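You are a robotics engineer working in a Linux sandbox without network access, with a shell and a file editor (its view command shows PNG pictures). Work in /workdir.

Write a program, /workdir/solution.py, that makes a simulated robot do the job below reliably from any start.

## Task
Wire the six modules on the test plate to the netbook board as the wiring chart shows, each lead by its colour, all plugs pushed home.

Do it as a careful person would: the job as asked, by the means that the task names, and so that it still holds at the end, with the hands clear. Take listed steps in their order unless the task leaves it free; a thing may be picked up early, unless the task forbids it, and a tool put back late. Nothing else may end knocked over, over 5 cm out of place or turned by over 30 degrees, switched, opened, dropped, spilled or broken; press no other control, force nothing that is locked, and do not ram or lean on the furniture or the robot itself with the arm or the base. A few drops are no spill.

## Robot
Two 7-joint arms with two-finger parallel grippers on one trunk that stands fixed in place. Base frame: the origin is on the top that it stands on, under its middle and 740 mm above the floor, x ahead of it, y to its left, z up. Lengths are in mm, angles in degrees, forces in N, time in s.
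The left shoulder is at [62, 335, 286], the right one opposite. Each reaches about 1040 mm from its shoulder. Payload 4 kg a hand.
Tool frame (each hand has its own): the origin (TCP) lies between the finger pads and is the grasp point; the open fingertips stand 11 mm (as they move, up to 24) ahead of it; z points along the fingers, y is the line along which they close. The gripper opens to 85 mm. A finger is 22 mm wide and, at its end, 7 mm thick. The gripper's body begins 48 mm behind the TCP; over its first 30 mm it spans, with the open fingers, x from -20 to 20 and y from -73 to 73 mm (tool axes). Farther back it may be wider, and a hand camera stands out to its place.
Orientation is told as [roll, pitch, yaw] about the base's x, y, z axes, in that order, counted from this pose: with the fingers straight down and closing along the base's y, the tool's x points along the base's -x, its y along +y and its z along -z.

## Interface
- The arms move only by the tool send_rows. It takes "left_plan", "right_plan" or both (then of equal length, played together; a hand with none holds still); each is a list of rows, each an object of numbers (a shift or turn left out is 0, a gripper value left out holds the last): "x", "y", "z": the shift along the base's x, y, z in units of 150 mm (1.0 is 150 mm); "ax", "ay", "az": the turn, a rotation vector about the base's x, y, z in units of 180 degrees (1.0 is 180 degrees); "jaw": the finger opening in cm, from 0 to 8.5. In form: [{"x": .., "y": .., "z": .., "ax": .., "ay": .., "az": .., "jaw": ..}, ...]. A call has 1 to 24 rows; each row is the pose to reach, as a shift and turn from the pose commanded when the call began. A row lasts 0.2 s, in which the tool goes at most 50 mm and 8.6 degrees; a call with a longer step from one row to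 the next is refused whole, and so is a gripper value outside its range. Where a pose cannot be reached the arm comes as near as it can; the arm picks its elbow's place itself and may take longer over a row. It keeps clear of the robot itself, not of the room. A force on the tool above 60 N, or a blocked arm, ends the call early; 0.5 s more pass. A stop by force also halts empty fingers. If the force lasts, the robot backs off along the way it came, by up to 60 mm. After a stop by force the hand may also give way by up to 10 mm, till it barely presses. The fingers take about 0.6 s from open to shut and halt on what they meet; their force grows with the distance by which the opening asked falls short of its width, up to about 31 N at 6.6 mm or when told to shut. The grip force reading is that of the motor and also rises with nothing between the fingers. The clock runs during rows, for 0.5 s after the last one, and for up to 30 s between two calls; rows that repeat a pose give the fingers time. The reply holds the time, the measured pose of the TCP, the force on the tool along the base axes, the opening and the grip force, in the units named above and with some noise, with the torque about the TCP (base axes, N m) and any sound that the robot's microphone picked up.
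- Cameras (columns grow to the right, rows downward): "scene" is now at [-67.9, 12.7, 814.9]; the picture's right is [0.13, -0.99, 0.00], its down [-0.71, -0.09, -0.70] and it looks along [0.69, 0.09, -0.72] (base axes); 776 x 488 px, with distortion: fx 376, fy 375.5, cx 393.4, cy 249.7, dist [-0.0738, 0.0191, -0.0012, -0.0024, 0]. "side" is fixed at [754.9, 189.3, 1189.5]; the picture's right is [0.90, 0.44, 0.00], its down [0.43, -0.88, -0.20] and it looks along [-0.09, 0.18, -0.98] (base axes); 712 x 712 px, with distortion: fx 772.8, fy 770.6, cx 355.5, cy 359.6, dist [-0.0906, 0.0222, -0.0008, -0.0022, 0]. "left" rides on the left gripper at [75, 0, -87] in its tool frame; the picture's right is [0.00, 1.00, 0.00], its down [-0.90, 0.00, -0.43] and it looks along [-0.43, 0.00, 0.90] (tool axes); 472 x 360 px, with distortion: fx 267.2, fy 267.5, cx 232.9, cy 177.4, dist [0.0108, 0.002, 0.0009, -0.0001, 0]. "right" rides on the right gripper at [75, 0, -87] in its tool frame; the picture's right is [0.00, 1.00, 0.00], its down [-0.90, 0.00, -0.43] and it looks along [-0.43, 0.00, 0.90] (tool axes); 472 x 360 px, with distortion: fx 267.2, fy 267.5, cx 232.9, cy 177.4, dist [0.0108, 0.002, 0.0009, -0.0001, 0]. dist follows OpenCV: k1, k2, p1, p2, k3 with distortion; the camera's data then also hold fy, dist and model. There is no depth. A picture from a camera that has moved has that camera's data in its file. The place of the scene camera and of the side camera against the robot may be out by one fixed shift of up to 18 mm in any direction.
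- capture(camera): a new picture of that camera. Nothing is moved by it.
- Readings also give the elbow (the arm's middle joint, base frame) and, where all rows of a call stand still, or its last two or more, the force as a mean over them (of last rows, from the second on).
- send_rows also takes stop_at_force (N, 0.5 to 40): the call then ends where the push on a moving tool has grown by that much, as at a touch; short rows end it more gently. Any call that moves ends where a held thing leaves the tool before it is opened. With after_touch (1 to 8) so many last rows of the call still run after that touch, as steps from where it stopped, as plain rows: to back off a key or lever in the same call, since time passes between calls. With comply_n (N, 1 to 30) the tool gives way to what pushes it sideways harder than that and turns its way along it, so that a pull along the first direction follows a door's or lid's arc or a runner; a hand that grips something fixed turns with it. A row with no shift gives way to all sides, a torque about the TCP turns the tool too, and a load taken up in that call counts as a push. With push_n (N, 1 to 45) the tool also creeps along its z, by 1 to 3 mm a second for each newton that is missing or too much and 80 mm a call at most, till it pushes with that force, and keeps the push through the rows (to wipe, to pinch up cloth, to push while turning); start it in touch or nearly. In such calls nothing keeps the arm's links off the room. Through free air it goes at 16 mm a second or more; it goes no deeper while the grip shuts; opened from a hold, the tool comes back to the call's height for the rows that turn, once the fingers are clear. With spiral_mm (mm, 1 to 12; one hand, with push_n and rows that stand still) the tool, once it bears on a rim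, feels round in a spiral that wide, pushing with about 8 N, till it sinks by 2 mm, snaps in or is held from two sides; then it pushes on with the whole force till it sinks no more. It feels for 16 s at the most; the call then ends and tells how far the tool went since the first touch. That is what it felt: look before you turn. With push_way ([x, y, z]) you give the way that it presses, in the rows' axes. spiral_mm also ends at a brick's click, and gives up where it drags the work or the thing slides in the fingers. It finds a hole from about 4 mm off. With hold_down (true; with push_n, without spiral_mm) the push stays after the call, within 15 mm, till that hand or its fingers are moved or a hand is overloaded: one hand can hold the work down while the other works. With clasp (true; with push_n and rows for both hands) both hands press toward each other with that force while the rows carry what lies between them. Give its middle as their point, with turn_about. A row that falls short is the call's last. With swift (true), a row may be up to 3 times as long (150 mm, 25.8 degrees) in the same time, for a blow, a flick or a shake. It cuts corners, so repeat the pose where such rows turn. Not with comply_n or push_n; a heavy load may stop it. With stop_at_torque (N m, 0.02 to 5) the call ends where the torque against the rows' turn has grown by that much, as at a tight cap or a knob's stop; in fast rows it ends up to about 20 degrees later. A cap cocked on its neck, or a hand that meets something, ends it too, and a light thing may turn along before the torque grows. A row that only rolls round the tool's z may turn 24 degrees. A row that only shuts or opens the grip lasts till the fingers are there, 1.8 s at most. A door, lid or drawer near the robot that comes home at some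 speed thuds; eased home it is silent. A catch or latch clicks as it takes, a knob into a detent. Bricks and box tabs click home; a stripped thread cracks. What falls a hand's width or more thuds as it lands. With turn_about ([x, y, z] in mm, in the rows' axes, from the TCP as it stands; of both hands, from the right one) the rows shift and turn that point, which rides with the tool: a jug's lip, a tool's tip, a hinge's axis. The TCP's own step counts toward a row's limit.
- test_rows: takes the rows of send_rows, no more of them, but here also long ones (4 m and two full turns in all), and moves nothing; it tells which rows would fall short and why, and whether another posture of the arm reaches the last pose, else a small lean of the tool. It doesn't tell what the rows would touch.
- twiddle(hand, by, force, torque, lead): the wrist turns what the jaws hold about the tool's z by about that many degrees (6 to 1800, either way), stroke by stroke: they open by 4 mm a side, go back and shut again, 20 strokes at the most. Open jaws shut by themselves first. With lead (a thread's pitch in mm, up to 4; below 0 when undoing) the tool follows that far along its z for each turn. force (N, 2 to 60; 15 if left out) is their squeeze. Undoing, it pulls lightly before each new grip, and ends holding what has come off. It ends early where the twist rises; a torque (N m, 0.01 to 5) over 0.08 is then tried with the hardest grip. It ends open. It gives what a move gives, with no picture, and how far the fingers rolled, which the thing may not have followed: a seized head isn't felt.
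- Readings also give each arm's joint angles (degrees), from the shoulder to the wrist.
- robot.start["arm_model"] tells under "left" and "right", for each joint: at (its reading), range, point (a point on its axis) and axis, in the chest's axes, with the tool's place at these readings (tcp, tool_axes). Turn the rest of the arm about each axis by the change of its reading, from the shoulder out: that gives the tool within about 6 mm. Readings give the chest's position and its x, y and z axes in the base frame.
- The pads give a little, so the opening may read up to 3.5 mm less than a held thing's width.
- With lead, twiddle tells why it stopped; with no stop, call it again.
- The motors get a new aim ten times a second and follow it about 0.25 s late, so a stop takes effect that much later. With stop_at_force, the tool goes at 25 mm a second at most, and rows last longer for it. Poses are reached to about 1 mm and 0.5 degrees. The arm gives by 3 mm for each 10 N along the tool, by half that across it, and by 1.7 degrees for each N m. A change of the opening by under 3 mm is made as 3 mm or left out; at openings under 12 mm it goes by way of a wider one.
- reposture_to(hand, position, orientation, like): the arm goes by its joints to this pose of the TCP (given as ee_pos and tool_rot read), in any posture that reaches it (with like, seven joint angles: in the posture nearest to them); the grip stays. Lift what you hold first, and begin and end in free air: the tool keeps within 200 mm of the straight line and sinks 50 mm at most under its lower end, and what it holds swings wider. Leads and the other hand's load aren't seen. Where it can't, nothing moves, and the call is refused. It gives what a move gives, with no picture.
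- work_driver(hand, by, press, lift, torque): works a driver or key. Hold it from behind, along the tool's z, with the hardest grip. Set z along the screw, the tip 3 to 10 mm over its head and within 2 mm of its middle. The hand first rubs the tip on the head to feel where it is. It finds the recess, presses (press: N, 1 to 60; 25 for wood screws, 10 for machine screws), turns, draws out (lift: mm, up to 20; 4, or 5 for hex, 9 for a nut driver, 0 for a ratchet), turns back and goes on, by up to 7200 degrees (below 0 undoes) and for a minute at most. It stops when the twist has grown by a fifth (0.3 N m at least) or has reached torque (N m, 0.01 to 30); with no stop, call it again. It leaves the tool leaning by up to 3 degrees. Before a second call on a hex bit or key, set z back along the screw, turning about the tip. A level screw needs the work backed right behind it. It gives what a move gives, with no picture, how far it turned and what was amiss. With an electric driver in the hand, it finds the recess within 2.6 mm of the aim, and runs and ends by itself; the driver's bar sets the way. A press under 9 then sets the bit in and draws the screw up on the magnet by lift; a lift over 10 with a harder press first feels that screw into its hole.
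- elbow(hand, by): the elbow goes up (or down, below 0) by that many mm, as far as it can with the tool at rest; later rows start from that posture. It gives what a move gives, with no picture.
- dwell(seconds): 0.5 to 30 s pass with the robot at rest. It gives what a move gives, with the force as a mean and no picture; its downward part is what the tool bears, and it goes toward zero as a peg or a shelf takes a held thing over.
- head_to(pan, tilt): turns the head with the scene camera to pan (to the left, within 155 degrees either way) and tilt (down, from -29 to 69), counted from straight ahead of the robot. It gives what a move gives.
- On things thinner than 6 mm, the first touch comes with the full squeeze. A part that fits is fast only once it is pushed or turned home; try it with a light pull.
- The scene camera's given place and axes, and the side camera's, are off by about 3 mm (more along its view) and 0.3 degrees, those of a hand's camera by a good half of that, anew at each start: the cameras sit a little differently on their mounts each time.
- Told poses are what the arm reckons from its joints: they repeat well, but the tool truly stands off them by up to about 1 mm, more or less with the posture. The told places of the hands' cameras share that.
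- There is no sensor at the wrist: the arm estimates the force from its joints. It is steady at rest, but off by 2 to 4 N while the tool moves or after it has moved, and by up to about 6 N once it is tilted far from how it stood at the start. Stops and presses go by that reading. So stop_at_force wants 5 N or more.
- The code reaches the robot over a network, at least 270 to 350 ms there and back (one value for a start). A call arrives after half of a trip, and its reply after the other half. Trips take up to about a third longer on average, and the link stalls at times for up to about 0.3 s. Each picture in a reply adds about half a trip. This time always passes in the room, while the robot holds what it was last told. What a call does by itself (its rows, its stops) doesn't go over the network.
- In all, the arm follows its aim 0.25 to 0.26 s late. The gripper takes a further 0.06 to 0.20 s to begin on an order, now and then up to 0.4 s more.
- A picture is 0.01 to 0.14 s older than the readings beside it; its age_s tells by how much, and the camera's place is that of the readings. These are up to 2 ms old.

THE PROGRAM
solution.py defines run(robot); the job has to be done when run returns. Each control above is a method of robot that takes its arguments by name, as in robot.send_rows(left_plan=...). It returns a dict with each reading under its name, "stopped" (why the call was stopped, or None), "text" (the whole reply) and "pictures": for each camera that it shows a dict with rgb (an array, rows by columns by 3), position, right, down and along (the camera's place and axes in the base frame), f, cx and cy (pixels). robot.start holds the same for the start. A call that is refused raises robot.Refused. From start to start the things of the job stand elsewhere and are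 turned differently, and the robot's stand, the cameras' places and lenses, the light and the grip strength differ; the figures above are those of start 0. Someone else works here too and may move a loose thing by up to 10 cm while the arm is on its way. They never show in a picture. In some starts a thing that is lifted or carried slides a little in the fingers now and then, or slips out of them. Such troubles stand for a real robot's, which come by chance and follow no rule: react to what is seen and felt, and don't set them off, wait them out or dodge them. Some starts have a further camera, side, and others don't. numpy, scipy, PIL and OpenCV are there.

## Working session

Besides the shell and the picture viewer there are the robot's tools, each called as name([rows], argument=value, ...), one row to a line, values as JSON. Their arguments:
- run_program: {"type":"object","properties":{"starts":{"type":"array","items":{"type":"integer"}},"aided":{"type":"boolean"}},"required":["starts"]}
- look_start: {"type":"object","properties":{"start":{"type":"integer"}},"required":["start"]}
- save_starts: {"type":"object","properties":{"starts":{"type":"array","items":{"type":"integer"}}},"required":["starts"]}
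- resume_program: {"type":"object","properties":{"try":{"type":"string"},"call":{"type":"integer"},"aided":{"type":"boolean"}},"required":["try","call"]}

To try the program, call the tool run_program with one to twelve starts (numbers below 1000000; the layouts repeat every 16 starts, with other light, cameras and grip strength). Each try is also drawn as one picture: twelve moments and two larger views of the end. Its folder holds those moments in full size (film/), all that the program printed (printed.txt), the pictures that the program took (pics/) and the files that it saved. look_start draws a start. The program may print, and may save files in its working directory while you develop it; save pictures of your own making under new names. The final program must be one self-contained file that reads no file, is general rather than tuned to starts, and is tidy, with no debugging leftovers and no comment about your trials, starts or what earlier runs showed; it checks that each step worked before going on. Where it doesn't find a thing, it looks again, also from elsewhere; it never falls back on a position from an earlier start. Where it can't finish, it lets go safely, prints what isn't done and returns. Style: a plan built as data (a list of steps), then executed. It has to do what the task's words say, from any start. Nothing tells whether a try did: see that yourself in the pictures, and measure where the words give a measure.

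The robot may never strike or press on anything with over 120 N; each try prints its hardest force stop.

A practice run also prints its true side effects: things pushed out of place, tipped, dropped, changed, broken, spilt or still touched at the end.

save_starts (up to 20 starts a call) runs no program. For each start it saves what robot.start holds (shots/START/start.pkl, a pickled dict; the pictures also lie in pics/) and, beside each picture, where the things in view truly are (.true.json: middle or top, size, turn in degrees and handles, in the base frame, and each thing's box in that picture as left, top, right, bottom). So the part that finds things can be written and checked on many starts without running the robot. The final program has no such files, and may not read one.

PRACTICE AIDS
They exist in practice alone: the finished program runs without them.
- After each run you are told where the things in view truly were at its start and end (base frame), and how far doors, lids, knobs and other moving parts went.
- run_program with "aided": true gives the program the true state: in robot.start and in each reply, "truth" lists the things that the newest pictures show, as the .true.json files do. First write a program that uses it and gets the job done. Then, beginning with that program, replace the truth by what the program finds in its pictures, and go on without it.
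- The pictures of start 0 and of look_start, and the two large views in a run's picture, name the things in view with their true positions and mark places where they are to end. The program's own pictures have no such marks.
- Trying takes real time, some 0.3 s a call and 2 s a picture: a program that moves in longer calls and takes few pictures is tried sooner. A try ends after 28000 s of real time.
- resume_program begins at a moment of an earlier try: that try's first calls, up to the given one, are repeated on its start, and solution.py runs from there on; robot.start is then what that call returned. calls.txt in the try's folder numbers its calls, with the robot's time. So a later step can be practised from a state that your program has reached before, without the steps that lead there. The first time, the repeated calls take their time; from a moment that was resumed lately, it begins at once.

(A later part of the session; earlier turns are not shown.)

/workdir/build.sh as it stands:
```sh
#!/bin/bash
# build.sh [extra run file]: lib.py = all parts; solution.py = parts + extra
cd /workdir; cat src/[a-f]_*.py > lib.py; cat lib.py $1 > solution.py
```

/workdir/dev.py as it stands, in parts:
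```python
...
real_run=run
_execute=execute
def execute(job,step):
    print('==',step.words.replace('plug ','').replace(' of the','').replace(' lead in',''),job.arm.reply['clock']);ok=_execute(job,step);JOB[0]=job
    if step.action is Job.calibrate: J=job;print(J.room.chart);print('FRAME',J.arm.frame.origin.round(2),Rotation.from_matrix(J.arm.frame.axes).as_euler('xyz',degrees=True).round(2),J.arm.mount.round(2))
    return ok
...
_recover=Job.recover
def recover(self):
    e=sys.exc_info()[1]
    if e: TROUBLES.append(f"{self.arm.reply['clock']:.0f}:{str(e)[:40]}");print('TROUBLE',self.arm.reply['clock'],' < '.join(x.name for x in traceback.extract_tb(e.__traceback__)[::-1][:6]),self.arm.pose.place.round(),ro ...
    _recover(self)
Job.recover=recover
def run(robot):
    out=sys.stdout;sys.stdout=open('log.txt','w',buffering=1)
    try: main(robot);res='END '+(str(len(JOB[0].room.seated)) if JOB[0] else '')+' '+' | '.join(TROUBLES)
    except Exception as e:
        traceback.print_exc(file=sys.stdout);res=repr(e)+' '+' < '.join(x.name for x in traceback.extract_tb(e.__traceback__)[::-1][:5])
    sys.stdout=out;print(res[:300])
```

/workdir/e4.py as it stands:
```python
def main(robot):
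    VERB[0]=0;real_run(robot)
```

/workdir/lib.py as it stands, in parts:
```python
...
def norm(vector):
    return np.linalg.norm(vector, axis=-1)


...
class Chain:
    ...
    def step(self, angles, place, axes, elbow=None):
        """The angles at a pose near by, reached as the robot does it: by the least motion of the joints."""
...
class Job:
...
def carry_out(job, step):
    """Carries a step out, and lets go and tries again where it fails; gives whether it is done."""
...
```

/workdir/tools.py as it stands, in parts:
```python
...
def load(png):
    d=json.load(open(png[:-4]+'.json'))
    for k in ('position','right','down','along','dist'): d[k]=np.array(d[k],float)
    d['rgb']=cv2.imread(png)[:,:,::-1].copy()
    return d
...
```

```bash
cd /workdir && python3 - <<'E'
s=open('dev.py').read()
def r(a,b):
    global s
    assert s.count(a)==1,a;s=s.replace(a,b)
r("_execute=execute","_execute=carry_out");r("def execute(job,step):","def carry_out(job,step):")
r("    _recover(self)\n","""    if e:
        a=self.arm;pickle.dump(dict(reply={k:v for k,v in a.reply.items() if k!='pictures'},aim=a.aim,pose=tuple(a.pose),frame=(a.frame.origin,a.frame.axes),jaw=a.jaw,mount=a.mount,room=self.room.__dict__,move=MOVE[:],model=self.robot.start['arm_model'],chest=self.robot.start['chest position']),open(f"trouble_{a.reply['clock']:.0f}.pkl",'wb'))
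    _recover(self)
""")
r("Job.recover=recover\n","""Job.recover=recover
MOVE=[];_move=Job.move
def move(self,target,choices,*a,**k):
    MOVE[:]=[tuple(target),[[tuple(p) for p in c] for c in choices]];_move(self,target,choices,*a,**k)
Job.move=move
""")
r("print('==',step.words.replace('plug ','').replace(' of the','').replace(' lead in',''),","print('==',step.words,")
open('dev.py','w').write(s)
E
cat > smoke.py <<'E'
# runs solution.run against the fake robot; pictures come from the nearest recorded view of an earlier run
import fake,solution,glob,json,cv2,numpy as np,os,sys,tempfile
RUN=os.path.abspath('runs/030_start105');P=[(json.load(open(f)),f[:-4]+'png') for f in sorted(glob.glob(RUN+'/pics/*_left.json'))]
class R(fake.Fake):
    n=0
    def capture(s,camera):
        s.n+=1
        if s.n>int(sys.argv[1]): raise KeyboardInterrupt
        c=s.p+s.R@solution.CAMERA_PLACE;a=s.R@solution.CAMERA_AXIS
        d,f=min(P,key=lambda x:np.linalg.norm(x[0]['position']-c)+200*np.linalg.norm(x[0]['along']-a)+200*np.linalg.norm(x[0]['right']-s.R[:,1]))
        return {'pictures':{'left':dict(d,rgb=cv2.imread(f)[...,::-1])}}
r=R(9);os.chdir(tempfile.mkdtemp());out=sys.stdout
try: solution.run(r)
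except KeyboardInterrupt: pass
sys.stdout=out
if os.path.exists('log.txt'): print(open('log.txt').read()[-1500:])
print(os.listdir('.'))
E
cat dev.py e4.py > /tmp/run.py; ./build.sh /tmp/run.py; OMP_NUM_THREADS=1 python3 smoke.py 17; cat /tmp/s1
```

```text
== find the plate 0.0
== read the chart 3.4
== measure the sockets 8.6
      dev 4.0 at z 165.0
      dev 3.0 at z 165.0
[ 71.5 239.5   2. ]
FRAME [623.43 393.55  -0.13] [ 0.15  0.1  45.02] [-1.97 -0.36  3.   -0.09  0.15  0.18]
== look the bench over 25.8
== wire the orange lead 31.6
      dev 14.0 at z 204.0
      dev 8.0 at z 204.0
   fit orange [-289.6 -139.3    5.3] [-99.1   1.6  -0.1] 0.026
   grip skew 0 slant 50
Trying to wire the orange lead: the plug is not in the fingers
TROUBLE 49.8 check_hold < close_on < grasp < first_end < wire < carry_out [-287. -125.   27.] 81 -40 gap 85
      dev 4.0 at z 219.0
      dev 5.0 at z 219.0
      dev 10.0 at z 260.0
      dev 4.0 at z 217.0
      dev 4.0 at z 217.0

['log.txt', 'trouble_50.pkl']
0 ok 454s cpu 158 [] 
```

run_program(starts=[212,213,214,215,216,217,218,219,220,221,222,223])

```text
start 212: the program ran to its end; ended at 1067 s after 521 calls; force stops 0; side effects: none; picture: runs/032_start212/film.png
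truly, at the start (base frame, mm): white lead middle [829.0, 557.0, 2.0]; white plug middle [925.0, 467.0, 5.0], turned 47.0 degrees; white plug middle [733.0, 646.0, 5.0], turned 47.0 degrees; green lead middle [366.0, 258.0, 2.0]; green plug middle [455.0, 158.0, 6.0], turned 41.0 degrees; green plug middle [276.0, 358.0, 6.0], turned 42.0 degrees; blue lead middle [735.0, 569.0, 2.0]; blue plug middle [848.0, 503.0, 5.0], turned 60.0 degrees; blue plug middle [621.0, 635.0, 5.0], turned 60.0 degrees; yellow lead middle [467.0, 276.0, 2.0]; yellow plug middle [544.0, 169.0, 6.0], turned 36.0 degrees; yellow plug middle [390.0, 382.0, 6.0], turned 36.0 degrees; orange lead middle [407.0, 183.0, 3.0]; orange plug middle [485.0, 77.0, 5.0], turned 42.0 degrees; orange plug middle [339.0, 295.0, 6.0], turned 32.0 degrees; red lead middle [845.0, 639.0, 2.0]
truly, at the end (base frame, mm): white lead middle [572.0, 387.0, 78.0]; white plug middle [647.0, 417.0, 38.0], turned -136.0 degrees; white plug middle [503.0, 374.0, 38.0], turned 45.0 degrees; green lead middle [601.0, 320.0, 52.0]; green plug middle [554.0, 323.0, 36.0], turned -45.0 degrees; green plug middle [643.0, 330.0, 35.0], turned -15.0 degrees; blue lead middle [587.0, 308.0, 64.0]; blue plug middle [602.0, 371.0, 38.0], turned 46.0 degrees; blue plug middle [605.0, 272.0, 38.0], turned 45.0 degrees; yellow lead middle [610.0, 444.0, 75.0]; yellow plug middle [561.0, 412.0, 37.0], turned 105.0 degrees; yellow plug middle [644.0, 516.0, 37.0], turned 75.0 degrees; orange lead middle [706.0, 401.0, 57.0]; orange plug middle [688.0, 376.0, 38.0], turned -136.0 degrees; orange plug middle [695.0, 465.0, 38.0], turned 45.0 degrees; red lead middle [674.0, 439.0, 74.0]
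END 12

start 213: the program ran to its end; ended at 1069 s after 545 calls; force stops 0; side effects: none; picture: runs/032_start213/film.png
truly, at the start (base frame, mm): white lead middle [836.0, 573.0, 2.0]; white plug middle [929.0, 479.0, 5.0], turned 45.0 degrees; white plug middle [743.0, 666.0, 5.0], turned 45.0 degrees; green lead middle [340.0, 259.0, 2.0]; green plug middle [447.0, 178.0, 6.0], turned 53.0 degrees; green plug middle [233.0, 339.0, 6.0], turned 53.0 degrees; blue lead middle [748.0, 598.0, 2.0]; blue plug middle [826.0, 492.0, 5.0], turned 37.0 degrees; blue plug middle [669.0, 703.0, 5.0], turned 37.0 degrees; yellow lead middle [468.0, 255.0, 2.0]; yellow plug middle [562.0, 162.0, 6.0], turned 45.0 degrees; yellow plug middle [374.0, 347.0, 6.0], turned 45.0 degrees; orange lead middle [431.0, 217.0, 2.0]; orange plug middle [529.0, 129.0, 5.0], turned 48.0 degrees; orange plug middle [333.0, 305.0, 5.0], turned 48.0 degrees; red lead middle [785.0, 656.0, 2.0]
truly, at the end (base frame, mm): white lead middle [574.0, 387.0, 78.0]; white plug middle [647.0, 417.0, 38.0], turned -136.0 degrees; white plug middle [503.0, 374.0, 38.0], turned 45.0 degrees; green lead middle [600.0, 309.0, 59.0]; green plug middle [554.0, 323.0, 35.0], turned -45.0 degrees; green plug middle [643.0, 330.0, 35.0], turned -15.0 degrees; blue lead middle [599.0, 305.0, 61.0]; blue plug middle [602.0, 371.0, 38.0], turned -136.0 degrees; blue plug middle [605.0, 272.0, 38.0], turned 44.0 degrees; yellow lead middle [610.0, 444.0, 76.0]; yellow plug middle [561.0, 412.0, 37.0], turned 105.0 degrees; yellow plug middle [644.0, 516.0, 37.0], turned 75.0 degrees; orange lead middle [696.0, 400.0, 58.0]; orange plug middle [688.0, 376.0, 38.0], turned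 -135.0 degrees; orange plug middle [695.0, 465.0, 38.0], turned 44.0 degrees; red lead middle [677.0, 442.0, 76.0]
END 12

start 214: the program ran to its end; ended at 1112 s after 537 calls; force stops 0; side effects: none; picture: runs/032_start214/film.png
truly, at the start (base frame, mm): white lead middle [797.0, 629.0, 2.0]; white plug middle [879.0, 526.0, 5.0], turned 39.0 degrees; white plug middle [714.0, 731.0, 5.0], turned 39.0 degrees; green lead middle [396.0, 159.0, 2.0]; green plug middle [485.0, 58.0, 6.0], turned 42.0 degrees; green plug middle [307.0, 259.0, 6.0], turned 42.0 degrees; blue lead middle [706.0, 618.0, 2.0]; blue plug middle [815.0, 544.0, 5.0], turned 56.0 degrees; blue plug middle [597.0, 691.0, 5.0], turned 56.0 degrees; yellow lead middle [495.0, 232.0, 2.0]; yellow plug middle [596.0, 148.0, 6.0], turned 50.0 degrees; yellow plug middle [394.0, 316.0, 6.0], turned 50.0 degrees; orange lead middle [458.0, 197.0, 2.0]; orange plug middle [550.0, 103.0, 5.0], turned 45.0 degrees; orange plug middle [366.0, 290.0, 5.0], turned 44.0 degrees; red lead middle [841.0, 649.0, 2.0]
truly, at the end (base frame, mm): white lead middle [573.0, 388.0, 79.0]; white plug middle [647.0, 417.0, 38.0], turned -136.0 degrees; white plug middle [503.0, 374.0, 38.0], turned 45.0 degrees; green lead middle [617.0, 326.0, 58.0]; green plug middle [643.0, 330.0, 37.0], turned 15.0 degrees; green plug middle [554.0, 323.0, 35.0], turned 1.0 degrees; blue lead middle [594.0, 306.0, 57.0]; blue plug middle [603.0, 371.0, 38.0], turned 46.0 degrees; blue plug middle [605.0, 272.0, 38.0], turned 45.0 degrees; yellow lead middle [601.0, 448.0, 79.0]; yellow plug middle [561.0, 413.0, 37.0], turned 105.0 degrees; yellow plug middle [644.0, 516.0, 37.0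], turned 74.0 degrees; orange lead middle [696.0, 399.0, 58.0]; orange plug middle [688.0, 376.0, 38.0], turned -136.0 degrees; orange plug middle [695.0, 464.0, 38.0], turned 44.0 degrees; red lead middle [676.0, 441.0, 77.0]
END 12 745:the hand has no room

start 215: the program ran to its end; ended at 1041 s after 513 calls; force stops 0; side effects: none; picture: runs/032_start215/film.png
truly, at the start (base frame, mm): white lead middle [853.0, 573.0, 2.0]; white plug middle [968.0, 509.0, 5.0], turned 61.0 degrees; white plug middle [738.0, 637.0, 5.0], turned 61.0 degrees; green lead middle [348.0, 227.0, 2.0]; green plug middle [427.0, 118.0, 6.0], turned 36.0 degrees; green plug middle [269.0, 335.0, 6.0], turned 36.0 degrees; blue lead middle [758.0, 577.0, 2.0]; blue plug middle [839.0, 473.0, 5.0], turned 38.0 degrees; blue plug middle [677.0, 680.0, 5.0], turned 38.0 degrees; yellow lead middle [497.0, 234.0, 2.0]; yellow plug middle [586.0, 137.0, 6.0], turned 43.0 degrees; yellow plug middle [408.0, 331.0, 6.0], turned 43.0 degrees; orange lead middle [423.0, 257.0, 2.0]; orange plug middle [509.0, 157.0, 5.0], turned 41.0 degrees; orange plug middle [337.0, 356.0, 5.0], turned 41.0 degrees; red lead middle [813.0, 672.0, 2.0]
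truly, at the end (base frame, mm): white lead middle [574.0, 386.0, 79.0]; white plug middle [647.0, 417.0, 38.0], turned -136.0 degrees; white plug middle [503.0, 374.0, 38.0], turned 44.0 degrees; green lead middle [584.0, 306.0, 83.0]; green plug middle [643.0, 330.0, 35.0], turned 15.0 degrees; green plug middle [554.0, 323.0, 35.0], turned -30.0 degrees; blue lead middle [617.0, 309.0, 60.0]; blue plug middle [602.0, 371.0, 38.0], turned -135.0 degrees; blue plug middle [605.0, 272.0, 38.0], turned 45.0 degrees; yellow lead middle [612.0, 443.0, 76.0]; yellow plug middle [644.0, 515.0, 38.0], turned -106.0 degrees; yellow plug middle [561.0, 412.0, 38.0], turned -75.0 degrees; orange lead middle [696.0, 399.0, 58.0]; orange plug middle [688.0, 375.0, 38.0], turned -135.0 degrees; orange plug middle [695.0, 465.0, 38.0], turned 44.0 degrees; red lead middle [678.0, 443.0, 76.0]
END 12

start 216: the program ran to its end; ended at 1153 s after 550 calls; force stops 0; side effects: none; picture: runs/032_start216/film.png
truly, at the start (base frame, mm): white lead middle [741.0, 607.0, 2.0]; white plug middle [853.0, 537.0, 5.0], turned 63.0 degrees; white plug middle [639.0, 689.0, 5.0], turned 50.0 degrees; green lead middle [393.0, 158.0, 2.0]; green plug middle [464.0, 44.0, 6.0], turned 32.0 degrees; green plug middle [321.0, 271.0, 6.0], turned 32.0 degrees; blue lead middle [773.0, 559.0, 3.0]; blue plug middle [882.0, 485.0, 5.0], turned 61.0 degrees; blue plug middle [674.0, 645.0, 6.0], turned 45.0 degrees; yellow lead middle [483.0, 254.0, 2.0]; yellow plug middle [569.0, 155.0, 6.0], turned 41.0 degrees; yellow plug middle [395.0, 353.0, 6.0], turned 41.0 degrees; orange lead middle [433.0, 186.0, 2.0]; orange plug middle [504.0, 76.0, 5.0], turned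 33.0 degrees; orange plug middle [360.0, 296.0, 5.0], turned 33.0 degrees; red lead middle [765.0, 663.0, 2.0]
truly, at the end (base frame, mm): white lead middle [574.0, 387.0, 80.0]; white plug middle [647.0, 417.0, 38.0], turned -135.0 degrees; white plug middle [503.0, 374.0, 38.0], turned 45.0 degrees; green lead middle [586.0, 305.0, 79.0]; green plug middle [643.0, 330.0, 36.0], turned 15.0 degrees; green plug middle [554.0, 323.0, 35.0], turned -30.0 degrees; blue lead middle [595.0, 307.0, 61.0]; blue plug middle [602.0, 372.0, 38.0], turned 45.0 degrees; blue plug middle [605.0, 272.0, 38.0], turned 45.0 degrees; yellow lead middle [604.0, 447.0, 79.0]; yellow plug middle [644.0, 515.0, 39.0], turned -90.0 degrees; yellow plug middle [561.0, 412.0, 37.0], turned -75.0 degrees; orange lead middle [697.0, 399.0, 58.0]; orange plug middle [689.0, 375.0, 38.0], turned -135.0 degrees; orange plug middle [695.0, 465.0, 38.0], turned 44.0 degrees; red lead middle [675.0, 440.0, 75.0]
END 12

start 217: the program ran to its end; ended at 1058 s after 514 calls; force stops 0; side effects: none; picture: runs/032_start217/film.png
truly, at the start (base frame, mm): white lead middle [817.0, 570.0, 2.0]; white plug middle [907.0, 475.0, 5.0], turned 44.0 degrees; white plug middle [719.0, 659.0, 5.0], turned 50.0 degrees; green lead middle [393.0, 270.0, 2.0]; green plug middle [500.0, 190.0, 6.0], turned 52.0 degrees; green plug middle [289.0, 354.0, 6.0], turned 47.0 degrees; blue lead middle [749.0, 596.0, 2.0]; blue plug middle [848.0, 511.0, 5.0], turned 54.0 degrees; blue plug middle [678.0, 703.0, 5.0], turned 20.0 degrees; yellow lead middle [499.0, 224.0, 2.0]; yellow plug middle [588.0, 127.0, 6.0], turned 42.0 degrees; yellow plug middle [410.0, 321.0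, 6.0], turned 42.0 degrees; orange lead middle [445.0, 193.0, 3.0]; orange plug middle [522.0, 87.0, 5.0], turned 36.0 degrees; orange plug middle [372.0, 303.0, 5.0], turned 31.0 degrees; red lead middle [866.0, 622.0, 2.0]
truly, at the end (base frame, mm): white lead middle [574.0, 387.0, 80.0]; white plug middle [647.0, 417.0, 38.0], turned -136.0 degrees; white plug middle [502.0, 374.0, 38.0], turned 45.0 degrees; green lead middle [588.0, 305.0, 76.0]; green plug middle [643.0, 330.0, 35.0], turned 15.0 degrees; green plug middle [554.0, 323.0, 35.0], turned -30.0 degrees; blue lead middle [596.0, 306.0, 60.0]; blue plug middle [605.0, 272.0, 38.0], turned -135.0 degrees; blue plug middle [602.0, 371.0, 38.0], turned -135.0 degrees; yellow lead middle [600.0, 449.0, 80.0]; yellow plug middle [644.0, 515.0, 38.0], turned -105.0 degrees; yellow plug middle [561.0, 413.0, 38.0], turned -75.0 degrees; orange lead middle [696.0, 400.0, 58.0]; orange plug middle [695.0, 465.0, 38.0], turned -136.0 degrees; orange plug middle [688.0, 376.0, 39.0], turned 44.0 degrees; red lead middle [673.0, 439.0, 76.0]
END 12

start 218: the program ran to its end; ended at 1098 s after 546 calls; force stops 0; side effects: none; picture: runs/032_start218/film.png
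truly, at the start (base frame, mm): white lead middle [827.0, 568.0, 2.0]; white plug middle [918.0, 473.0, 5.0], turned 44.0 degrees; white plug middle [735.0, 662.0, 5.0], turned 44.0 degrees; green lead middle [333.0, 262.0, 2.0]; green plug middle [429.0, 168.0, 6.0], turned 46.0 degrees; green plug middle [237.0, 355.0, 6.0], turned 46.0 degrees; blue lead middle [772.0, 565.0, 2.0]; blue plug middle [865.0, 472.0, 5.0], turned 45.0 degrees; blue plug middle [679.0, 657.0, 5.0], turned 45.0 degrees; yellow lead middle [467.0, 261.0, 2.0]; yellow plug middle [569.0, 177.0, 6.0], turned 51.0 degrees; yellow plug middle [365.0, 345.0, 6.0], turned 51.0 degrees; orange lead middle [443.0, 232.0, 2.0]; orange plug middle [540.0, 144.0, 5.0], turned 48.0 degrees; orange plug middle [345.0, 319.0, 5.0], turned 48.0 degrees; red lead middle [753.0, 674.0, 2.0]
truly, at the end (base frame, mm): white lead middle [558.0, 382.0, 59.0]; white plug middle [646.0, 416.0, 38.0], turned -135.0 degrees; white plug middle [503.0, 374.0, 38.0], turned -135.0 degrees; green lead middle [601.0, 319.0, 52.0]; green plug middle [643.0, 330.0, 36.0], turned 165.0 degrees; green plug middle [554.0, 323.0, 35.0], turned 135.0 degrees; blue lead middle [616.0, 311.0, 60.0]; blue plug middle [602.0, 371.0, 38.0], turned -135.0 degrees; blue plug middle [605.0, 272.0, 38.0], turned 45.0 degrees; yellow lead middle [599.0, 450.0, 78.0]; yellow plug middle [561.0, 413.0, 37.0], turned 105.0 degrees; yellow plug middle [644.0, 516.0, 37.0], turned 75.0 degrees; orange lead middle [696.0, 399.0, 58.0]; orange plug middle [688.0, 376.0, 38.0], turned -135.0 degrees; orange plug middle [695.0, 465.0, 38.0], turned 44.0 degrees; red lead middle [674.0, 440.0, 76.0]
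END 12 583:the lead had to be laid elsewhere first

start 219: the program ran to its end; ended at 1003 s after 497 calls; force stops 0; side effects: none; picture: runs/032_start219/film.png
truly, at the start (base frame, mm): white lead middle [821.0, 557.0, 2.0]; white plug middle [913.0, 463.0, 5.0], turned 45.0 degrees; white plug middle [729.0, 651.0, 5.0], turned 45.0 degrees; green lead middle [388.0, 273.0, 2.0]; green plug middle [463.0, 162.0, 6.0], turned 34.0 degrees; green plug middle [312.0, 384.0, 6.0], turned 34.0 degrees; blue lead middle [766.0, 550.0, 2.0]; blue plug middle [859.0, 457.0, 5.0], turned 45.0 degrees; blue plug middle [673.0, 642.0, 5.0], turned 45.0 degrees; yellow lead middle [454.0, 289.0, 2.0]; yellow plug middle [546.0, 195.0, 6.0], turned 45.0 degrees; yellow plug middle [361.0, 382.0, 6.0], turned 44.0 degrees; orange lead middle [460.0, 209.0, 2.0]; orange plug middle [543.0, 106.0, 5.0], turned 39.0 degrees; orange plug middle [377.0, 310.0, 5.0], turned 39.0 degrees; red lead middle [827.0, 600.0, 2.0]
truly, at the end (base frame, mm): white lead middle [573.0, 387.0, 78.0]; white plug middle [647.0, 417.0, 38.0], turned -136.0 degrees; white plug middle [503.0, 374.0, 38.0], turned 45.0 degrees; green lead middle [599.0, 308.0, 60.0]; green plug middle [554.0, 323.0, 36.0], turned -45.0 degrees; green plug middle [643.0, 330.0, 36.0], turned -15.0 degrees; blue lead middle [609.0, 307.0, 63.0]; blue plug middle [602.0, 371.0, 38.0], turned 46.0 degrees; blue plug middle [604.0, 272.0, 38.0], turned 45.0 degrees; yellow lead middle [609.0, 444.0, 74.0]; yellow plug middle [561.0, 413.0, 38.0], turned 105.0 degrees; yellow plug middle [644.0, 515.0, 38.0], turned 75.0 degrees; orange lead middle [697.0, 399.0, 58.0]; orange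 plug middle [695.0, 464.0, 38.0], turned -137.0 degrees; orange plug middle [688.0, 376.0, 38.0], turned 45.0 degrees; red lead middle [678.0, 446.0, 75.0]
END 12

start 220: the program ran to its end; ended at 1726 s after 829 calls; force stops 0; side effects: none; picture: runs/032_start220/film.png
truly, at the start (base frame, mm): white lead middle [815.0, 584.0, 2.0]; white plug middle [915.0, 497.0, 5.0], turned 49.0 degrees; white plug middle [716.0, 670.0, 5.0], turned 49.0 degrees; green lead middle [382.0, 192.0, 2.0]; green plug middle [489.0, 111.0, 6.0], turned 53.0 degrees; green plug middle [275.0, 272.0, 6.0], turned 53.0 degrees; blue lead middle [770.0, 552.0, 2.0]; blue plug middle [856.0, 453.0, 5.0], turned 41.0 degrees; blue plug middle [684.0, 652.0, 5.0], turned 41.0 degrees; yellow lead middle [390.0, 312.0, 2.0]; yellow plug middle [499.0, 237.0, 6.0], turned 55.0 degrees; yellow plug middle [282.0, 387.0, 6.0], turned 55.0 degrees; orange lead middle [492.0, 218.0, 2.0]; orange plug middle [609.0, 158.0, 5.0], turned 63.0 degrees; orange plug middle [375.0, 277.0, 5.0], turned 63.0 degrees; red lead middle [863.0, 627.0, 2.0]
truly, at the end (base frame, mm): white lead middle [564.0, 388.0, 74.0]; white plug middle [647.0, 416.0, 38.0], turned -135.0 degrees; white plug middle [503.0, 374.0, 38.0], turned -134.0 degrees; green lead middle [609.0, 338.0, 59.0]; green plug middle [643.0, 330.0, 35.0], turned 15.0 degrees; green plug middle [554.0, 323.0, 36.0], turned 16.0 degrees; blue lead middle [594.0, 305.0, 63.0]; blue plug middle [602.0, 371.0, 38.0], turned 45.0 degrees; blue plug middle [605.0, 272.0, 38.0], turned 45.0 degrees; yellow lead middle [597.0, 450.0, 71.0]; yellow plug middle [561.0, 412.0, 38.0], turned 105.0 degrees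; yellow plug middle [644.0, 515.0, 37.0], turned 75.0 degrees; orange lead middle [699.0, 401.0, 58.0]; orange plug middle [688.0, 376.0, 38.0], turned -135.0 degrees; orange plug middle [695.0, 465.0, 38.0], turned 44.0 degrees; red lead middle [668.0, 437.0, 65.0]
END 12 523:the free end had to be laid out anew | 601:the free end had to be laid out anew | 681:the free end had to be laid out anew | 770:the free end had to be laid out anew | 838:the free end had to be laid out anew | 867:the hand has no room | 945:the free end had to be laid out anew | 1010:the

start 221: the program ran to its end; ended at 3256 s after 1554 calls; force stops 0; side effects: orange test lead a on the floor; orange test lead b on the floor; picture: runs/032_start221/film.png
truly, at the start (base frame, mm): white lead middle [797.0, 620.0, 2.0]; white plug middle [872.0, 511.0, 5.0], turned 35.0 degrees; white plug middle [723.0, 728.0, 5.0], turned 35.0 degrees; green lead middle [337.0, 238.0, 2.0]; green plug middle [436.0, 148.0, 6.0], turned 48.0 degrees; green plug middle [238.0, 328.0, 6.0], turned 48.0 degrees; blue lead middle [708.0, 638.0, 2.0]; blue plug middle [779.0, 527.0, 5.0], turned 33.0 degrees; blue plug middle [636.0, 748.0, 5.0], turned 33.0 degrees; yellow lead middle [399.0, 270.0, 2.0]; yellow plug middle [513.0, 203.0, 6.0], turned 60.0 degrees; yellow plug middle [285.0, 337.0, 6.0], turned 60.0 degrees; orange lead middle [419.0, 208.0, 2.0]; orange plug middle [528.0, 134.0, 5.0], turned 56.0 degrees; orange plug middle [310.0, 282.0, 5.0], turned 56.0 degrees; red lead middle [766.0, 691.0, 2.0]
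truly, at the end (base frame, mm): white lead middle [575.0, 393.0, 67.0]; white plug middle [647.0, 416.0, 38.0], turned -136.0 degrees; white plug middle [503.0, 374.0, 38.0], turned -136.0 degrees; green lead middle [610.0, 321.0, 53.0]; green plug middle [643.0, 330.0, 36.0], turned -75.0 degrees; green plug middle [554.0, 323.0, 36.0], turned -59.0 degrees; blue lead middle [617.0, 349.0, 58.0]; blue plug middle [605.0, 273.0, 39.0], turned -135.0 degrees; blue plug middle [602.0, 370.0, 39.0], turned 45.0 degrees; yellow lead middle [619.0, 443.0, 70.0]; yellow plug middle [561.0, 412.0, 37.0], turned -165.0 degrees; yellow plug middle [644.0, 515.0, 39.0], turned 74.0 degrees; orange lead middle [1000.0, 92.0, -730.0]; orange plug middle [901.0, 20.0, -731.0], turned -58.0 degrees; orange plug middle [1097.0, 179.0, -734.0], turned -44.0 degrees; red lead middle [675.0, 439.0, 68.0]
END 10 112:the arm fell short | 190:stopped in row 4 (left hand): the held t | 245:no plug of the lead is seen where it can | 300:no plug of the lead is seen where it can | 350:no plug of the lead is seen where it can | 405:no plug of the lead is seen where it can | 458:no plug of the lead is seen w

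start 222: the program ran to its end; ended at 1066 s after 539 calls; force stops 0; side effects: none; picture: runs/032_start222/film.png
truly, at the start (base frame, mm): white lead middle [812.0, 572.0, 2.0]; white plug middle [908.0, 482.0, 5.0], turned 47.0 degrees; white plug middle [715.0, 662.0, 5.0], turned 47.0 degrees; green lead middle [405.0, 165.0, 2.0]; green plug middle [508.0, 79.0, 6.0], turned 50.0 degrees; green plug middle [302.0, 251.0, 6.0], turned 50.0 degrees; blue lead middle [690.0, 640.0, 2.0]; blue plug middle [795.0, 560.0, 5.0], turned 53.0 degrees; blue plug middle [585.0, 720.0, 5.0], turned 53.0 degrees; yellow lead middle [471.0, 253.0, 2.0]; yellow plug middle [569.0, 166.0, 6.0], turned 49.0 degrees; yellow plug middle [372.0, 340.0, 6.0], turned 48.0 degrees; orange lead middle [454.0, 196.0, 2.0]; orange plug middle [539.0, 96.0, 5.0], turned 41.0 degrees; orange plug middle [368.0, 296.0, 5.0], turned 41.0 degrees; red lead middle [797.0, 663.0, 2.0]
truly, at the end (base frame, mm): white lead middle [592.0, 380.0, 78.0]; white plug middle [503.0, 374.0, 38.0], turned -135.0 degrees; white plug middle [647.0, 416.0, 38.0], turned 44.0 degrees; green lead middle [594.0, 307.0, 70.0]; green plug middle [643.0, 330.0, 36.0], turned 15.0 degrees; green plug middle [554.0, 323.0, 35.0], turned -15.0 degrees; blue lead middle [596.0, 305.0, 58.0]; blue plug middle [605.0, 272.0, 38.0], turned -135.0 degrees; blue plug middle [602.0, 371.0, 38.0], turned -134.0 degrees; yellow lead middle [596.0, 450.0, 68.0]; yellow plug middle [561.0, 412.0, 37.0], turned 105.0 degrees; yellow plug middle [644.0, 516.0, 37.0], turned 75.0 degrees; orange lead middle [673.0, 408.0, 66.0]; orange plug middle [688.0, 376.0, 38.0], turned -135.0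 degrees; orange plug middle [695.0, 465.0, 38.0], turned 44.0 degrees; red lead middle [677.0, 441.0, 77.0]
END 12 386:no clear way

start 223: the program ran to its end; ended at 2034 s after 958 calls; force stops 0; side effects: none; picture: runs/032_start223/film.png
truly, at the start (base frame, mm): white lead middle [800.0, 583.0, 2.0]; white plug middle [884.0, 482.0, 5.0], turned 37.0 degrees; white plug middle [721.0, 687.0, 5.0], turned 32.0 degrees; green lead middle [387.0, 228.0, 2.0]; green plug middle [482.0, 134.0, 6.0], turned 42.0 degrees; green plug middle [289.0, 319.0, 6.0], turned 44.0 degrees; blue lead middle [737.0, 544.0, 2.0]; blue plug middle [840.0, 462.0, 5.0], turned 52.0 degrees; blue plug middle [633.0, 625.0, 5.0], turned 52.0 degrees; yellow lead middle [447.0, 280.0, 2.0]; yellow plug middle [527.0, 176.0, 6.0], turned 38.0 degrees; yellow plug middle [366.0, 383.0, 6.0], turned 38.0 degrees; orange lead middle [429.0, 182.0, 4.0]; orange plug middle [509.0, 78.0, 5.0], turned 39.0 degrees; orange plug middle [350.0, 287.0, 5.0], turned 37.0 degrees; red lead middle [801.0, 636.0, 3.0]
truly, at the end (base frame, mm): white lead middle [573.0, 386.0, 79.0]; white plug middle [647.0, 416.0, 38.0], turned -135.0 degrees; white plug middle [503.0, 374.0, 39.0], turned 45.0 degrees; green lead middle [599.0, 306.0, 59.0]; green plug middle [554.0, 323.0, 37.0], turned -45.0 degrees; green plug middle [643.0, 330.0, 35.0], turned -15.0 degrees; blue lead middle [639.0, 333.0, 70.0]; blue plug middle [605.0, 273.0, 38.0], turned 45.0 degrees; blue plug middle [603.0, 372.0, 38.0], turned 45.0 degrees; yellow lead middle [598.0, 463.0, 79.0]; yellow plug middle [561.0, 413.0, 37.0], turned -180.0 degrees; yellow plug middle [644.0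, 515.0, 38.0], turned 151.0 degrees; orange lead middle [697.0, 400.0, 58.0]; orange plug middle [695.0, 465.0, 38.0], turned -136.0 degrees; orange plug middle [688.0, 376.0, 38.0], turned 45.0 degrees; red lead middle [816.0, 617.0, 2.0]
END 10 738:the arm fell short | 777:the arm fell short | 814:the arm fell short | 853:the arm fell short | 916:no plug of the lead is seen where it can | 972:no plug of the lead is seen where it can | 1026:no plug of the lead is seen where it can | 1075:no plug of the lead is seen where it can | 125
```

```bash
cd /workdir; cat /tmp/s1; pgrep -fa sim.py
```

```text
0 ok 454s cpu 158 [] 
1 ok 461s cpu 108 [] 
2 ok 462s cpu 162 [] 
3 ok 476s cpu 98 [] 
4 ok 448s cpu 113 [] 
5 ok 460s cpu 134 [] 
6 ok 450s cpu 96 [] 
7 ok 463s cpu 152 [] 
8 ok 480s cpu 106 [] 
9 ok 473s cpu 299 [] 
10 ok 453s cpu 126 [] 
11 ok 458s cpu 239 [] 
12 FAIL Trouble('no clear way') move:1150 < carry:1411 < seat_first:1433 < first_end:1456 chart [ 75. 214.  -6.] == orange    Lay(entry=Entry(socket='DRIVE', heading=270), trail=305, overshoot=30)
13 ok 457s cpu 184 [] 
14 ok 456s cpu 109 [] 
15 ok 473s cpu 110 [] 
```

```bash
cd /workdir; sed -n 1,26p runs/032_start221/log.txt | cut -c1-260; echo; grep -n -A26 "wire the red" runs/032_start223/log.txt | head -30 | cut -c1-220; grep -A8 "wire the red" runs/032_start223/log.txt | tail -9 | cut -c1-200
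```

```text
== find the plate 0.0
== read the chart 6.0
== measure the sockets 19.4
[ 19.   247.    13.25]
FRAME [624.52 393.74  -0.6 ] [ 0.02  0.02 44.93] [-1.61 -0.81  1.9  -0.04 -0.01  0.04]
== look the bench over 44.5
== wire the orange lead 54.0
   fit orange [-252.7 -110.9    5.7] [-78.9   0.7   0.3] 0.041
   grip skew 0 slant 50
   at picked 86.0 gap 16.8
    Lay(entry=Entry(socket='DRIVE', heading=270), trail=310, overshoot=30)
t=112.1 [ 29.1 -62.8 273.3] h238 l23 e[0. 0. 0.] f[-3. -0. -1.] g17.3 q567[-92 117 -69] sw79  left hand out of reach, approached as far as the arm can: row 15 (row 15: joint 1, 6 at its end (1 is at the shoulder); short by 7.0 mm and 3.0 degrees)
Trying to wire the orange lead: the arm fell short
TROUBLE 112.1 halt < go < go < steer < move < move [ 29. -63. 273.] 238 23 gap 17.3
   fit orange [ -26.7 -140.4    5.9] [50.9  3.4 -2.6] 0.027
   grip skew -10 slant 44
   at picked 187.9 gap 17.3
t=189.7 [ -48.2 -161.8   76.1] h221 l-46 e[0. 0. 0.] f[-5. -1.  0.] g0.0 q567[   2   85 -106] sw40 stopped in row 4 (left hand): the held thing left the tool; the commanded pose is now the measured one stopped in row 4 (left hand): the held thing left the tool
Trying to wire the orange lead: stopped in row 4 (left hand): the held thing left the tool; the commanded pose is now the measured one
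TROUBLE 189.7 halt < go < go < first_end < wire < carry_out [ -48. -162.   76.] 221 -46 gap 0.0
t=199.4 [-30.1  -0.2 260.1] h225 l-0 e[-0.1 -0.2  0.1] f[-5. -0. -1.] g14.1 q567[-18  80 -73] sw19  heard: thud, thud
Trying to wire the orange lead: no plug of the lead is seen where it can be gripped
TROUBLE 244.7 first_end < wire < carry_out [ 23.  37. 204.] 225 -20 gap 85.1
Trying to wire the orange lead: no plug of the lead is seen where it can be gripped
TROUBLE 299.9 first_end < wire < carry_out [ 57.  24. 204.] 225 -20 gap 85.1
Trying to wire the orange lead: no plug of the lead is seen where it can be gripped

55:== wire the red lead 696.5
56-   fit red [308.7 142.    7.2] [102.2  -5.4 -13.1] 0.18
57-   grip skew 10 slant 115
58:Trying to wire the red lead: the arm fell short
59-TROUBLE 738.2 halt < go < go < settle < grasp < first_end [306. 151.  27.] 292 25 gap 29.6
60-   fit red [221.8 -72.1   6.3] [-146.8   -3.9   13.2] 0.166
61-   grip skew -20 slant 115
62:Trying to wire the red lead: the arm fell short
63-TROUBLE 777.0 halt < go < go < settle < grasp < first_end [213. -76.  27.] 13 26 gap 30.4
64-t=778.8 [214.  -76.8  26.9] h13 l26 e[0. 0. 0.] f[-4.  0.  3.] g29.6 q567[ -4  56 125] sw23 stopped in row 2 (left hand): the held thing left the tool; the commanded pose is now the measured one stopped in row 2 (left
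65-   fit red [307.8 142.6   7.8] [103.6  -6.2 -15.9] 0.159
66-   grip skew 10 slant 115
67:Trying to wire the red lead: the arm fell short
68-TROUBLE 814.4 halt < go < go < settle < grasp < first_end [306. 152.  27.] 294 25 gap 29.2
69-   fit red [222.4 -71.8   5.9] [-145.4   -3.8    9.4] 0.16
70-   grip skew -20 slant 115
71:Trying to wire the red lead: the arm fell short
72-TROUBLE 853.2 halt < go < go < settle < grasp < first_end [214. -75.  27.] 15 25 gap 33.5
73:Trying to wire the red lead: no plug of the lead is seen where it can be gripped
74-TROUBLE 916.4 first_end < wire < carry_out [ 64.  61. 204.] 225 -20 gap 85.0
75:Trying to wire the red lead: no plug of the lead is seen where it can be gripped
76-TROUBLE 971.5 first_end < wire < carry_out [ 27.  61. 204.] 225 -20 gap 85.0
77:Trying to wire the red lead: no plug of the lead is seen where it can be gripped
78-TROUBLE 1025.6 first_end < wire < carry_out [ 33.  24. 204.] 225 -20 gap 85.0
79:Trying to wire the red lead: no plug of the lead is seen where it can be gripped
80-TROUBLE 1075.3 first_end < wire < carry_out [ 68.  37. 204.] 225 -20 gap 85.0
81-== wire the yellow lead 1080.8
82-   fit yellow [-190.8  171.4    6.4] [82.7 -1.4 -2.3] 0.057
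83-   grip skew 10 slant 32
84-   at picked 1105.8 gap 11.3
TROUBLE 1905.7 first_end < wire < carry_out [ 27.  61. 204.] 225 -20 gap 85.0
Trying to wire the red lead: no plug of the lead is seen where it can be gripped
TROUBLE 1961.5 first_end < wire < carry_out [ 33.  24. 204.] 225 -20 gap 85.0
Trying to wire the red lead: no plug of the lead is seen where it can be gripped
TROUBLE 2011.5 first_end < wire < carry_out [ 68.  37. 204.] 225 -20 gap 85.0
== wire the yellow lead 2017.0
== look the plugs over 2017.0
Not done: the red lead is not in B.
Not done: the red lead is not in CHARGER.
```

```bash
cd /workdir; sed -n '/wire the white/,/wire the green/p' runs/032_start220/log.txt | head -70 | grep -v -e "  at " -e push -e Trying | cut -c1-170; grep -h "^\[" runs/032_start22[013]/log.txt; for s in 214 218 222; do grep -B5 -A1 TROUBLE runs/032_start$s/log.txt | cut -c1-170; done
```

```text
== wire the white lead 340.6
   fit white [ 277.5 -127.3    7.2] [-86.4  -4.4  -6.3] 0.074
   grip skew 10 slant 32
    Lay(entry=Entry(socket='D', heading=270), trail=310, overshoot=30)
   lay anew
t=479.6 [ 32.1  18.7 103.7] h270 l32 e[ 0.1 -0.1  0. ] f[-1.  0. -0.] g17.1 q567[-74  65 -59] sw30  heard: pop
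    Lay(entry=Entry(socket='D', heading=270), trail=310, overshoot=30)
TROUBLE 523.4 second_end < wire < carry_out [ 32.  57. 117.] 270 33 gap 26.7
   lay anew
t=558.7 [ 32.5  18.5 103.9] h270 l32 e[ 0.5 -0.2  0.2] f[-2. -0. -2.] g17.1 q567[-62  52 -65] sw14  heard: pop
    Lay(entry=Entry(socket='D', heading=270), trail=295, overshoot=30)
TROUBLE 601.4 second_end < wire < carry_out [ 32.  57. 117.] 270 33 gap 26.7
   lay anew
t=636.3 [ 31.6  18.  103.7] h270 l32 e[-0.4 -0.7  0. ] f[-1.  1. -2.] g16.7 q567[-62  52 -65] sw13  heard: pop
    Lay(entry=Entry(socket='D', heading=270), trail=245, overshoot=30)
TROUBLE 681.2 second_end < wire < carry_out [ 32.  57. 117.] 270 33 gap 26.7
   lay anew
t=726.3 [ 31.8  18.7 103.4] h270 l32 e[-0.2 -0.1 -0.3] f[-1. -0. -2.] g17.1 q567[-66  56 -63] sw19  heard: pop
    Lay(entry=Entry(socket='D', heading=270), trail=295, overshoot=30)
TROUBLE 769.9 second_end < wire < carry_out [ 32.  58. 117.] 270 33 gap 26.7
   lay anew
t=799.9 [ 32.5  18.7 103.7] h270 l32 e[ 0.5 -0.1  0. ] f[-1.  0. -2.] g17.1 q567[-62  52 -65] sw13  heard: pop
    Lay(entry=Entry(socket='D', heading=270), trail=245, overshoot=30)
TROUBLE 838.3 second_end < wire < carry_out [ 32.  57. 117.] 270 33 gap 26.7
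   fit white [ -33.3 -151.7    8.3] [-156.6   -2.7   -2.8] 0.051
TROUBLE 866.9 chosen < second_end < wire < carry_out [ -11. -124.   83.] 40 -25 gap 85.2
   lay anew
t=920.9 [ 31.9  18.4 104.4] h270 l32 e[-0.1 -0.3  0.7] f[-1. -1. -1.] g16.7 q567[-66  56 -63] sw19  heard: pop
    None
   aside Pose(place=array([ 243.31773379, -140.        ,   25.2465914 ]), heading=180, lean=-58)
TROUBLE 944.9 second_end < wire < carry_out [ 243. -140.   75.] 180 -58 gap 30.7
   fit white [ 257.9 -142.2   10.2] [ 9.8 20.7  1.4] 0.064
   grip skew -10 slant 32
    None
   aside Pose(place=array([ 245.44160799, -140.        ,   22.93507125]), heading=180, lean=-58)
TROUBLE 1010.1 first_end < wire < carry_out [ 245. -140.   73.] 180 -58 gap 30.7
== wire the green lead 1018.6
== wire the white lead 1518.5
   fit white [ 258.3 -140.9    9.6] [ 4.8 10.7 -2.1] 0.101
   grip skew 0 slant 32
    Lay(entry=Entry(socket='D', heading=270), trail=310, overshoot=30)
   fit white [  88.7 -145.4    5.5] [-21.9   1.7   5.5] 0.076
   laid r 156.0 skew 20 slant 32 Entry(socket='CAMERA', heading=270)
[102.5  244.    14.25]
[ 19.   247.    13.25]
[-33.  243.    4.5]
   at hover 680.6 gap 10.8
   push -4.2/0 -1.9/-2 0.6/1 3.0/2 4.0/3 6.5/2 7.6/5 8.2/8 9.1/13 9.6/14 11.2/17 11.9/19 12.0/22 12.2/25 [-0.  1. 25.] [-30.9 -57.2] True True
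== wire the red lead 706.6
   fit red [322.7 -96.6   7.2] [-94.6   1.3   5.3] 0.075
Trying to wire the red lead: the hand has no room
TROUBLE 745.4 chosen < first_end < wire < carry_out [240. -60.  74.] 142 -52 gap 85.2
   fit red [322.5 -96.6   7.2] [-92.9   6.1   5.7] 0.077
t=572.5 [-300.2 -120.6  304.3] h270 l-13 e[-0.2  0.  -0.3] f[0. 0. 1.] g11.1 q567[ -27  104 -142] sw41  hardest press of base, trunk or arm so far: 40 N
t=579.5 [-300.   129.6   29.7] h270 l-25 e[-0.   0.2  0.1] f[1. 1. 0.] g10.8 q567[ -31   51 -121] sw37  hardest press of base, trunk or arm so far: 40 N
t=581.5 [-300.   129.4   29.7] h270 l-25 e[0.  0.  0.1] f[1. 1. 0.] g24.9 q567[ -31   51 -121] sw37  hardest press of base, trunk or arm so far: 40 N
t=583.3 [-300.2  129.2   79.5] h270 l-25 e[-0.2 -0.2 -0.1] f[2. 2. 2.] g24.9 q567[ -25   58 -124] sw37  hardest press of base, trunk or arm so far: 40 N
Trying to wire the green lead: the lead had to be laid elsewhere first
TROUBLE 583.3 first_end < wire < carry_out [-300.  129.   80.] 270 -25 gap 24.9
t=584.5 [-300.2  129.4   79.3] h270 l-25 e[-0.2 -0.  -0.3] f[2. 2. 2.] g24.9 q567[ -25   58 -124] sw37  hardest press of base, trunk or arm so far: 40 N
t=384.7 [ 258.9 -118.2   24.5] h101 l-52 e[ 1.7 -0.8  6. ] f[ 3. -3. -1.] g17.2 q567[-66  51  97] sw2  the left upper arm leant on something, up to 41 N hardest press of 
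   at picked 384.7 gap 17.2
t=386.3 [ 256.6 -102.4   68.6] h101 l-52 e[-0.3 -0.   0.1] f[ 3. -2. -0.] g17.2 q567[-65  53  96] sw2  the left upper arm leant on something, up to 41 N hardest press of 
    Lay(entry=Entry(socket='D', heading=270), trail=305, overshoot=30)
Trying to wire the white lead: no clear way
TROUBLE 386.3 move < move < carry < seat_first < first_end < wire [ 257. -102.   69.] 101 -52 gap 17.2
t=392.5 [ 256.7 -102.5   68.7] h101 l-52 e[-0.2 -0.1  0.2] f[ 3. -2. -0.] g17.2 q567[-65  53  96] sw2  hardest press of base, trunk or arm so far: 41 N
```

```bash
cd /workdir; grep -c "hardest press" runs/03[02]_*/log.txt | grep -v ":0"; grep -h -m2 -B4 "hardest press" runs/032_start218/log.txt | cut -c1-230;  grep -h -m2 -B3 "hardest press" runs/032_start222/log.txt | cut -c1-330; grep -h "^\[" runs/032_start2{18,22}/log.txt; tail -5 runs/032_start222/printed.txt | cut -c1-400; sed -n '/^5[4-7][0-9]\.\| 5[5-7][0-9]\.[0-9] s/p' runs/032_start218/calls.txt | cut -c1-200; ls runs/032_start222/film
```

```text
runs/032_start218/log.txt:289
runs/032_start222/log.txt:281
== wire the white lead 358.7
   fit white [ 262.3 -148.     5.5] [-90.    3.1   5.2] 0.129
   grip skew 10 slant 32
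t=392.6 [ 259.3 -132.6   54.4] h100 l-58 e[-0.1 -1.   1.2] f[-0. -0. -2.] g35.1 q567[-87  60 102] sw18  the left upper arm leant on something, up to 14 N
t=394.0 [ 259.4 -133.7   32.5] h100 l-58 e[ 0.1 -2.1  5.3] f[ 0.  2. -1.] g35.1 q567[-88  59 104] sw17  the left upper arm leant on something, up to 35 N hardest press of base, trunk or arm so far: 35 N
t=395.5 [ 259.6 -133.6   29.6] h100 l-58 e[ 0.2 -2.   6.4] f[ 0.  2. -0.] g35.1 q567[-88  58 104] sw17  the left upper arm leant on something, up to 36 N hardest press of base, trunk or arm so far: 36 N
   fit white [ 262.  -133.8    6.3] [-88.5  -6.6   3.5] 0.076
   grip skew 10 slant 38
t=375.5 [ 258.8 -118.3   56.1] h101 l-52 e[ 0.  -0.4  1.5] f[ 3. -2. -2.] g34.9 q567[-65  53  94] sw3  the left upper arm leant on something, up to 12 N
t=376.9 [ 260.  -117.4   33.3] h101 l-52 e[1.2 0.5 4.7] f[ 3. -2. -1.] g34.9 q567[-66  52  96] sw2  the left upper arm leant on something, up to 34 N hardest press of base, trunk or arm so far: 34 N
t=378.3 [ 260.2 -117.9   30.1] h101 l-52 e[ 1.5 -0.   5.5] f[ 3. -2. -1.] g34.9 q567[-66  52  96] sw2  the left upper arm leant on something, up to 37 N hardest press of base, trunk or arm so far: 37 N
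[-68. 197.  -1.]
[-102.5   208.     -2.25]
END 12 386:no clear way
284 553.0 s send_rows
285 559.1 s reposture_to
286 561.2 s reposture_to
287 563.5 s send_rows
288 565.2 s reposture_to
289 567.0 s reposture_to
290 570.5 s send_rows
291 572.5 s send_rows
292 576.1 s send_rows
293 579.5 s send_rows
00_0s.png
01_47s.png
02_86s.png
03_127s.png
04_180s.png
05_261s.png
06_362s.png
07_500s.png
08_693s.png
09_815s.png
10_956s.png
11_1066s.png
```

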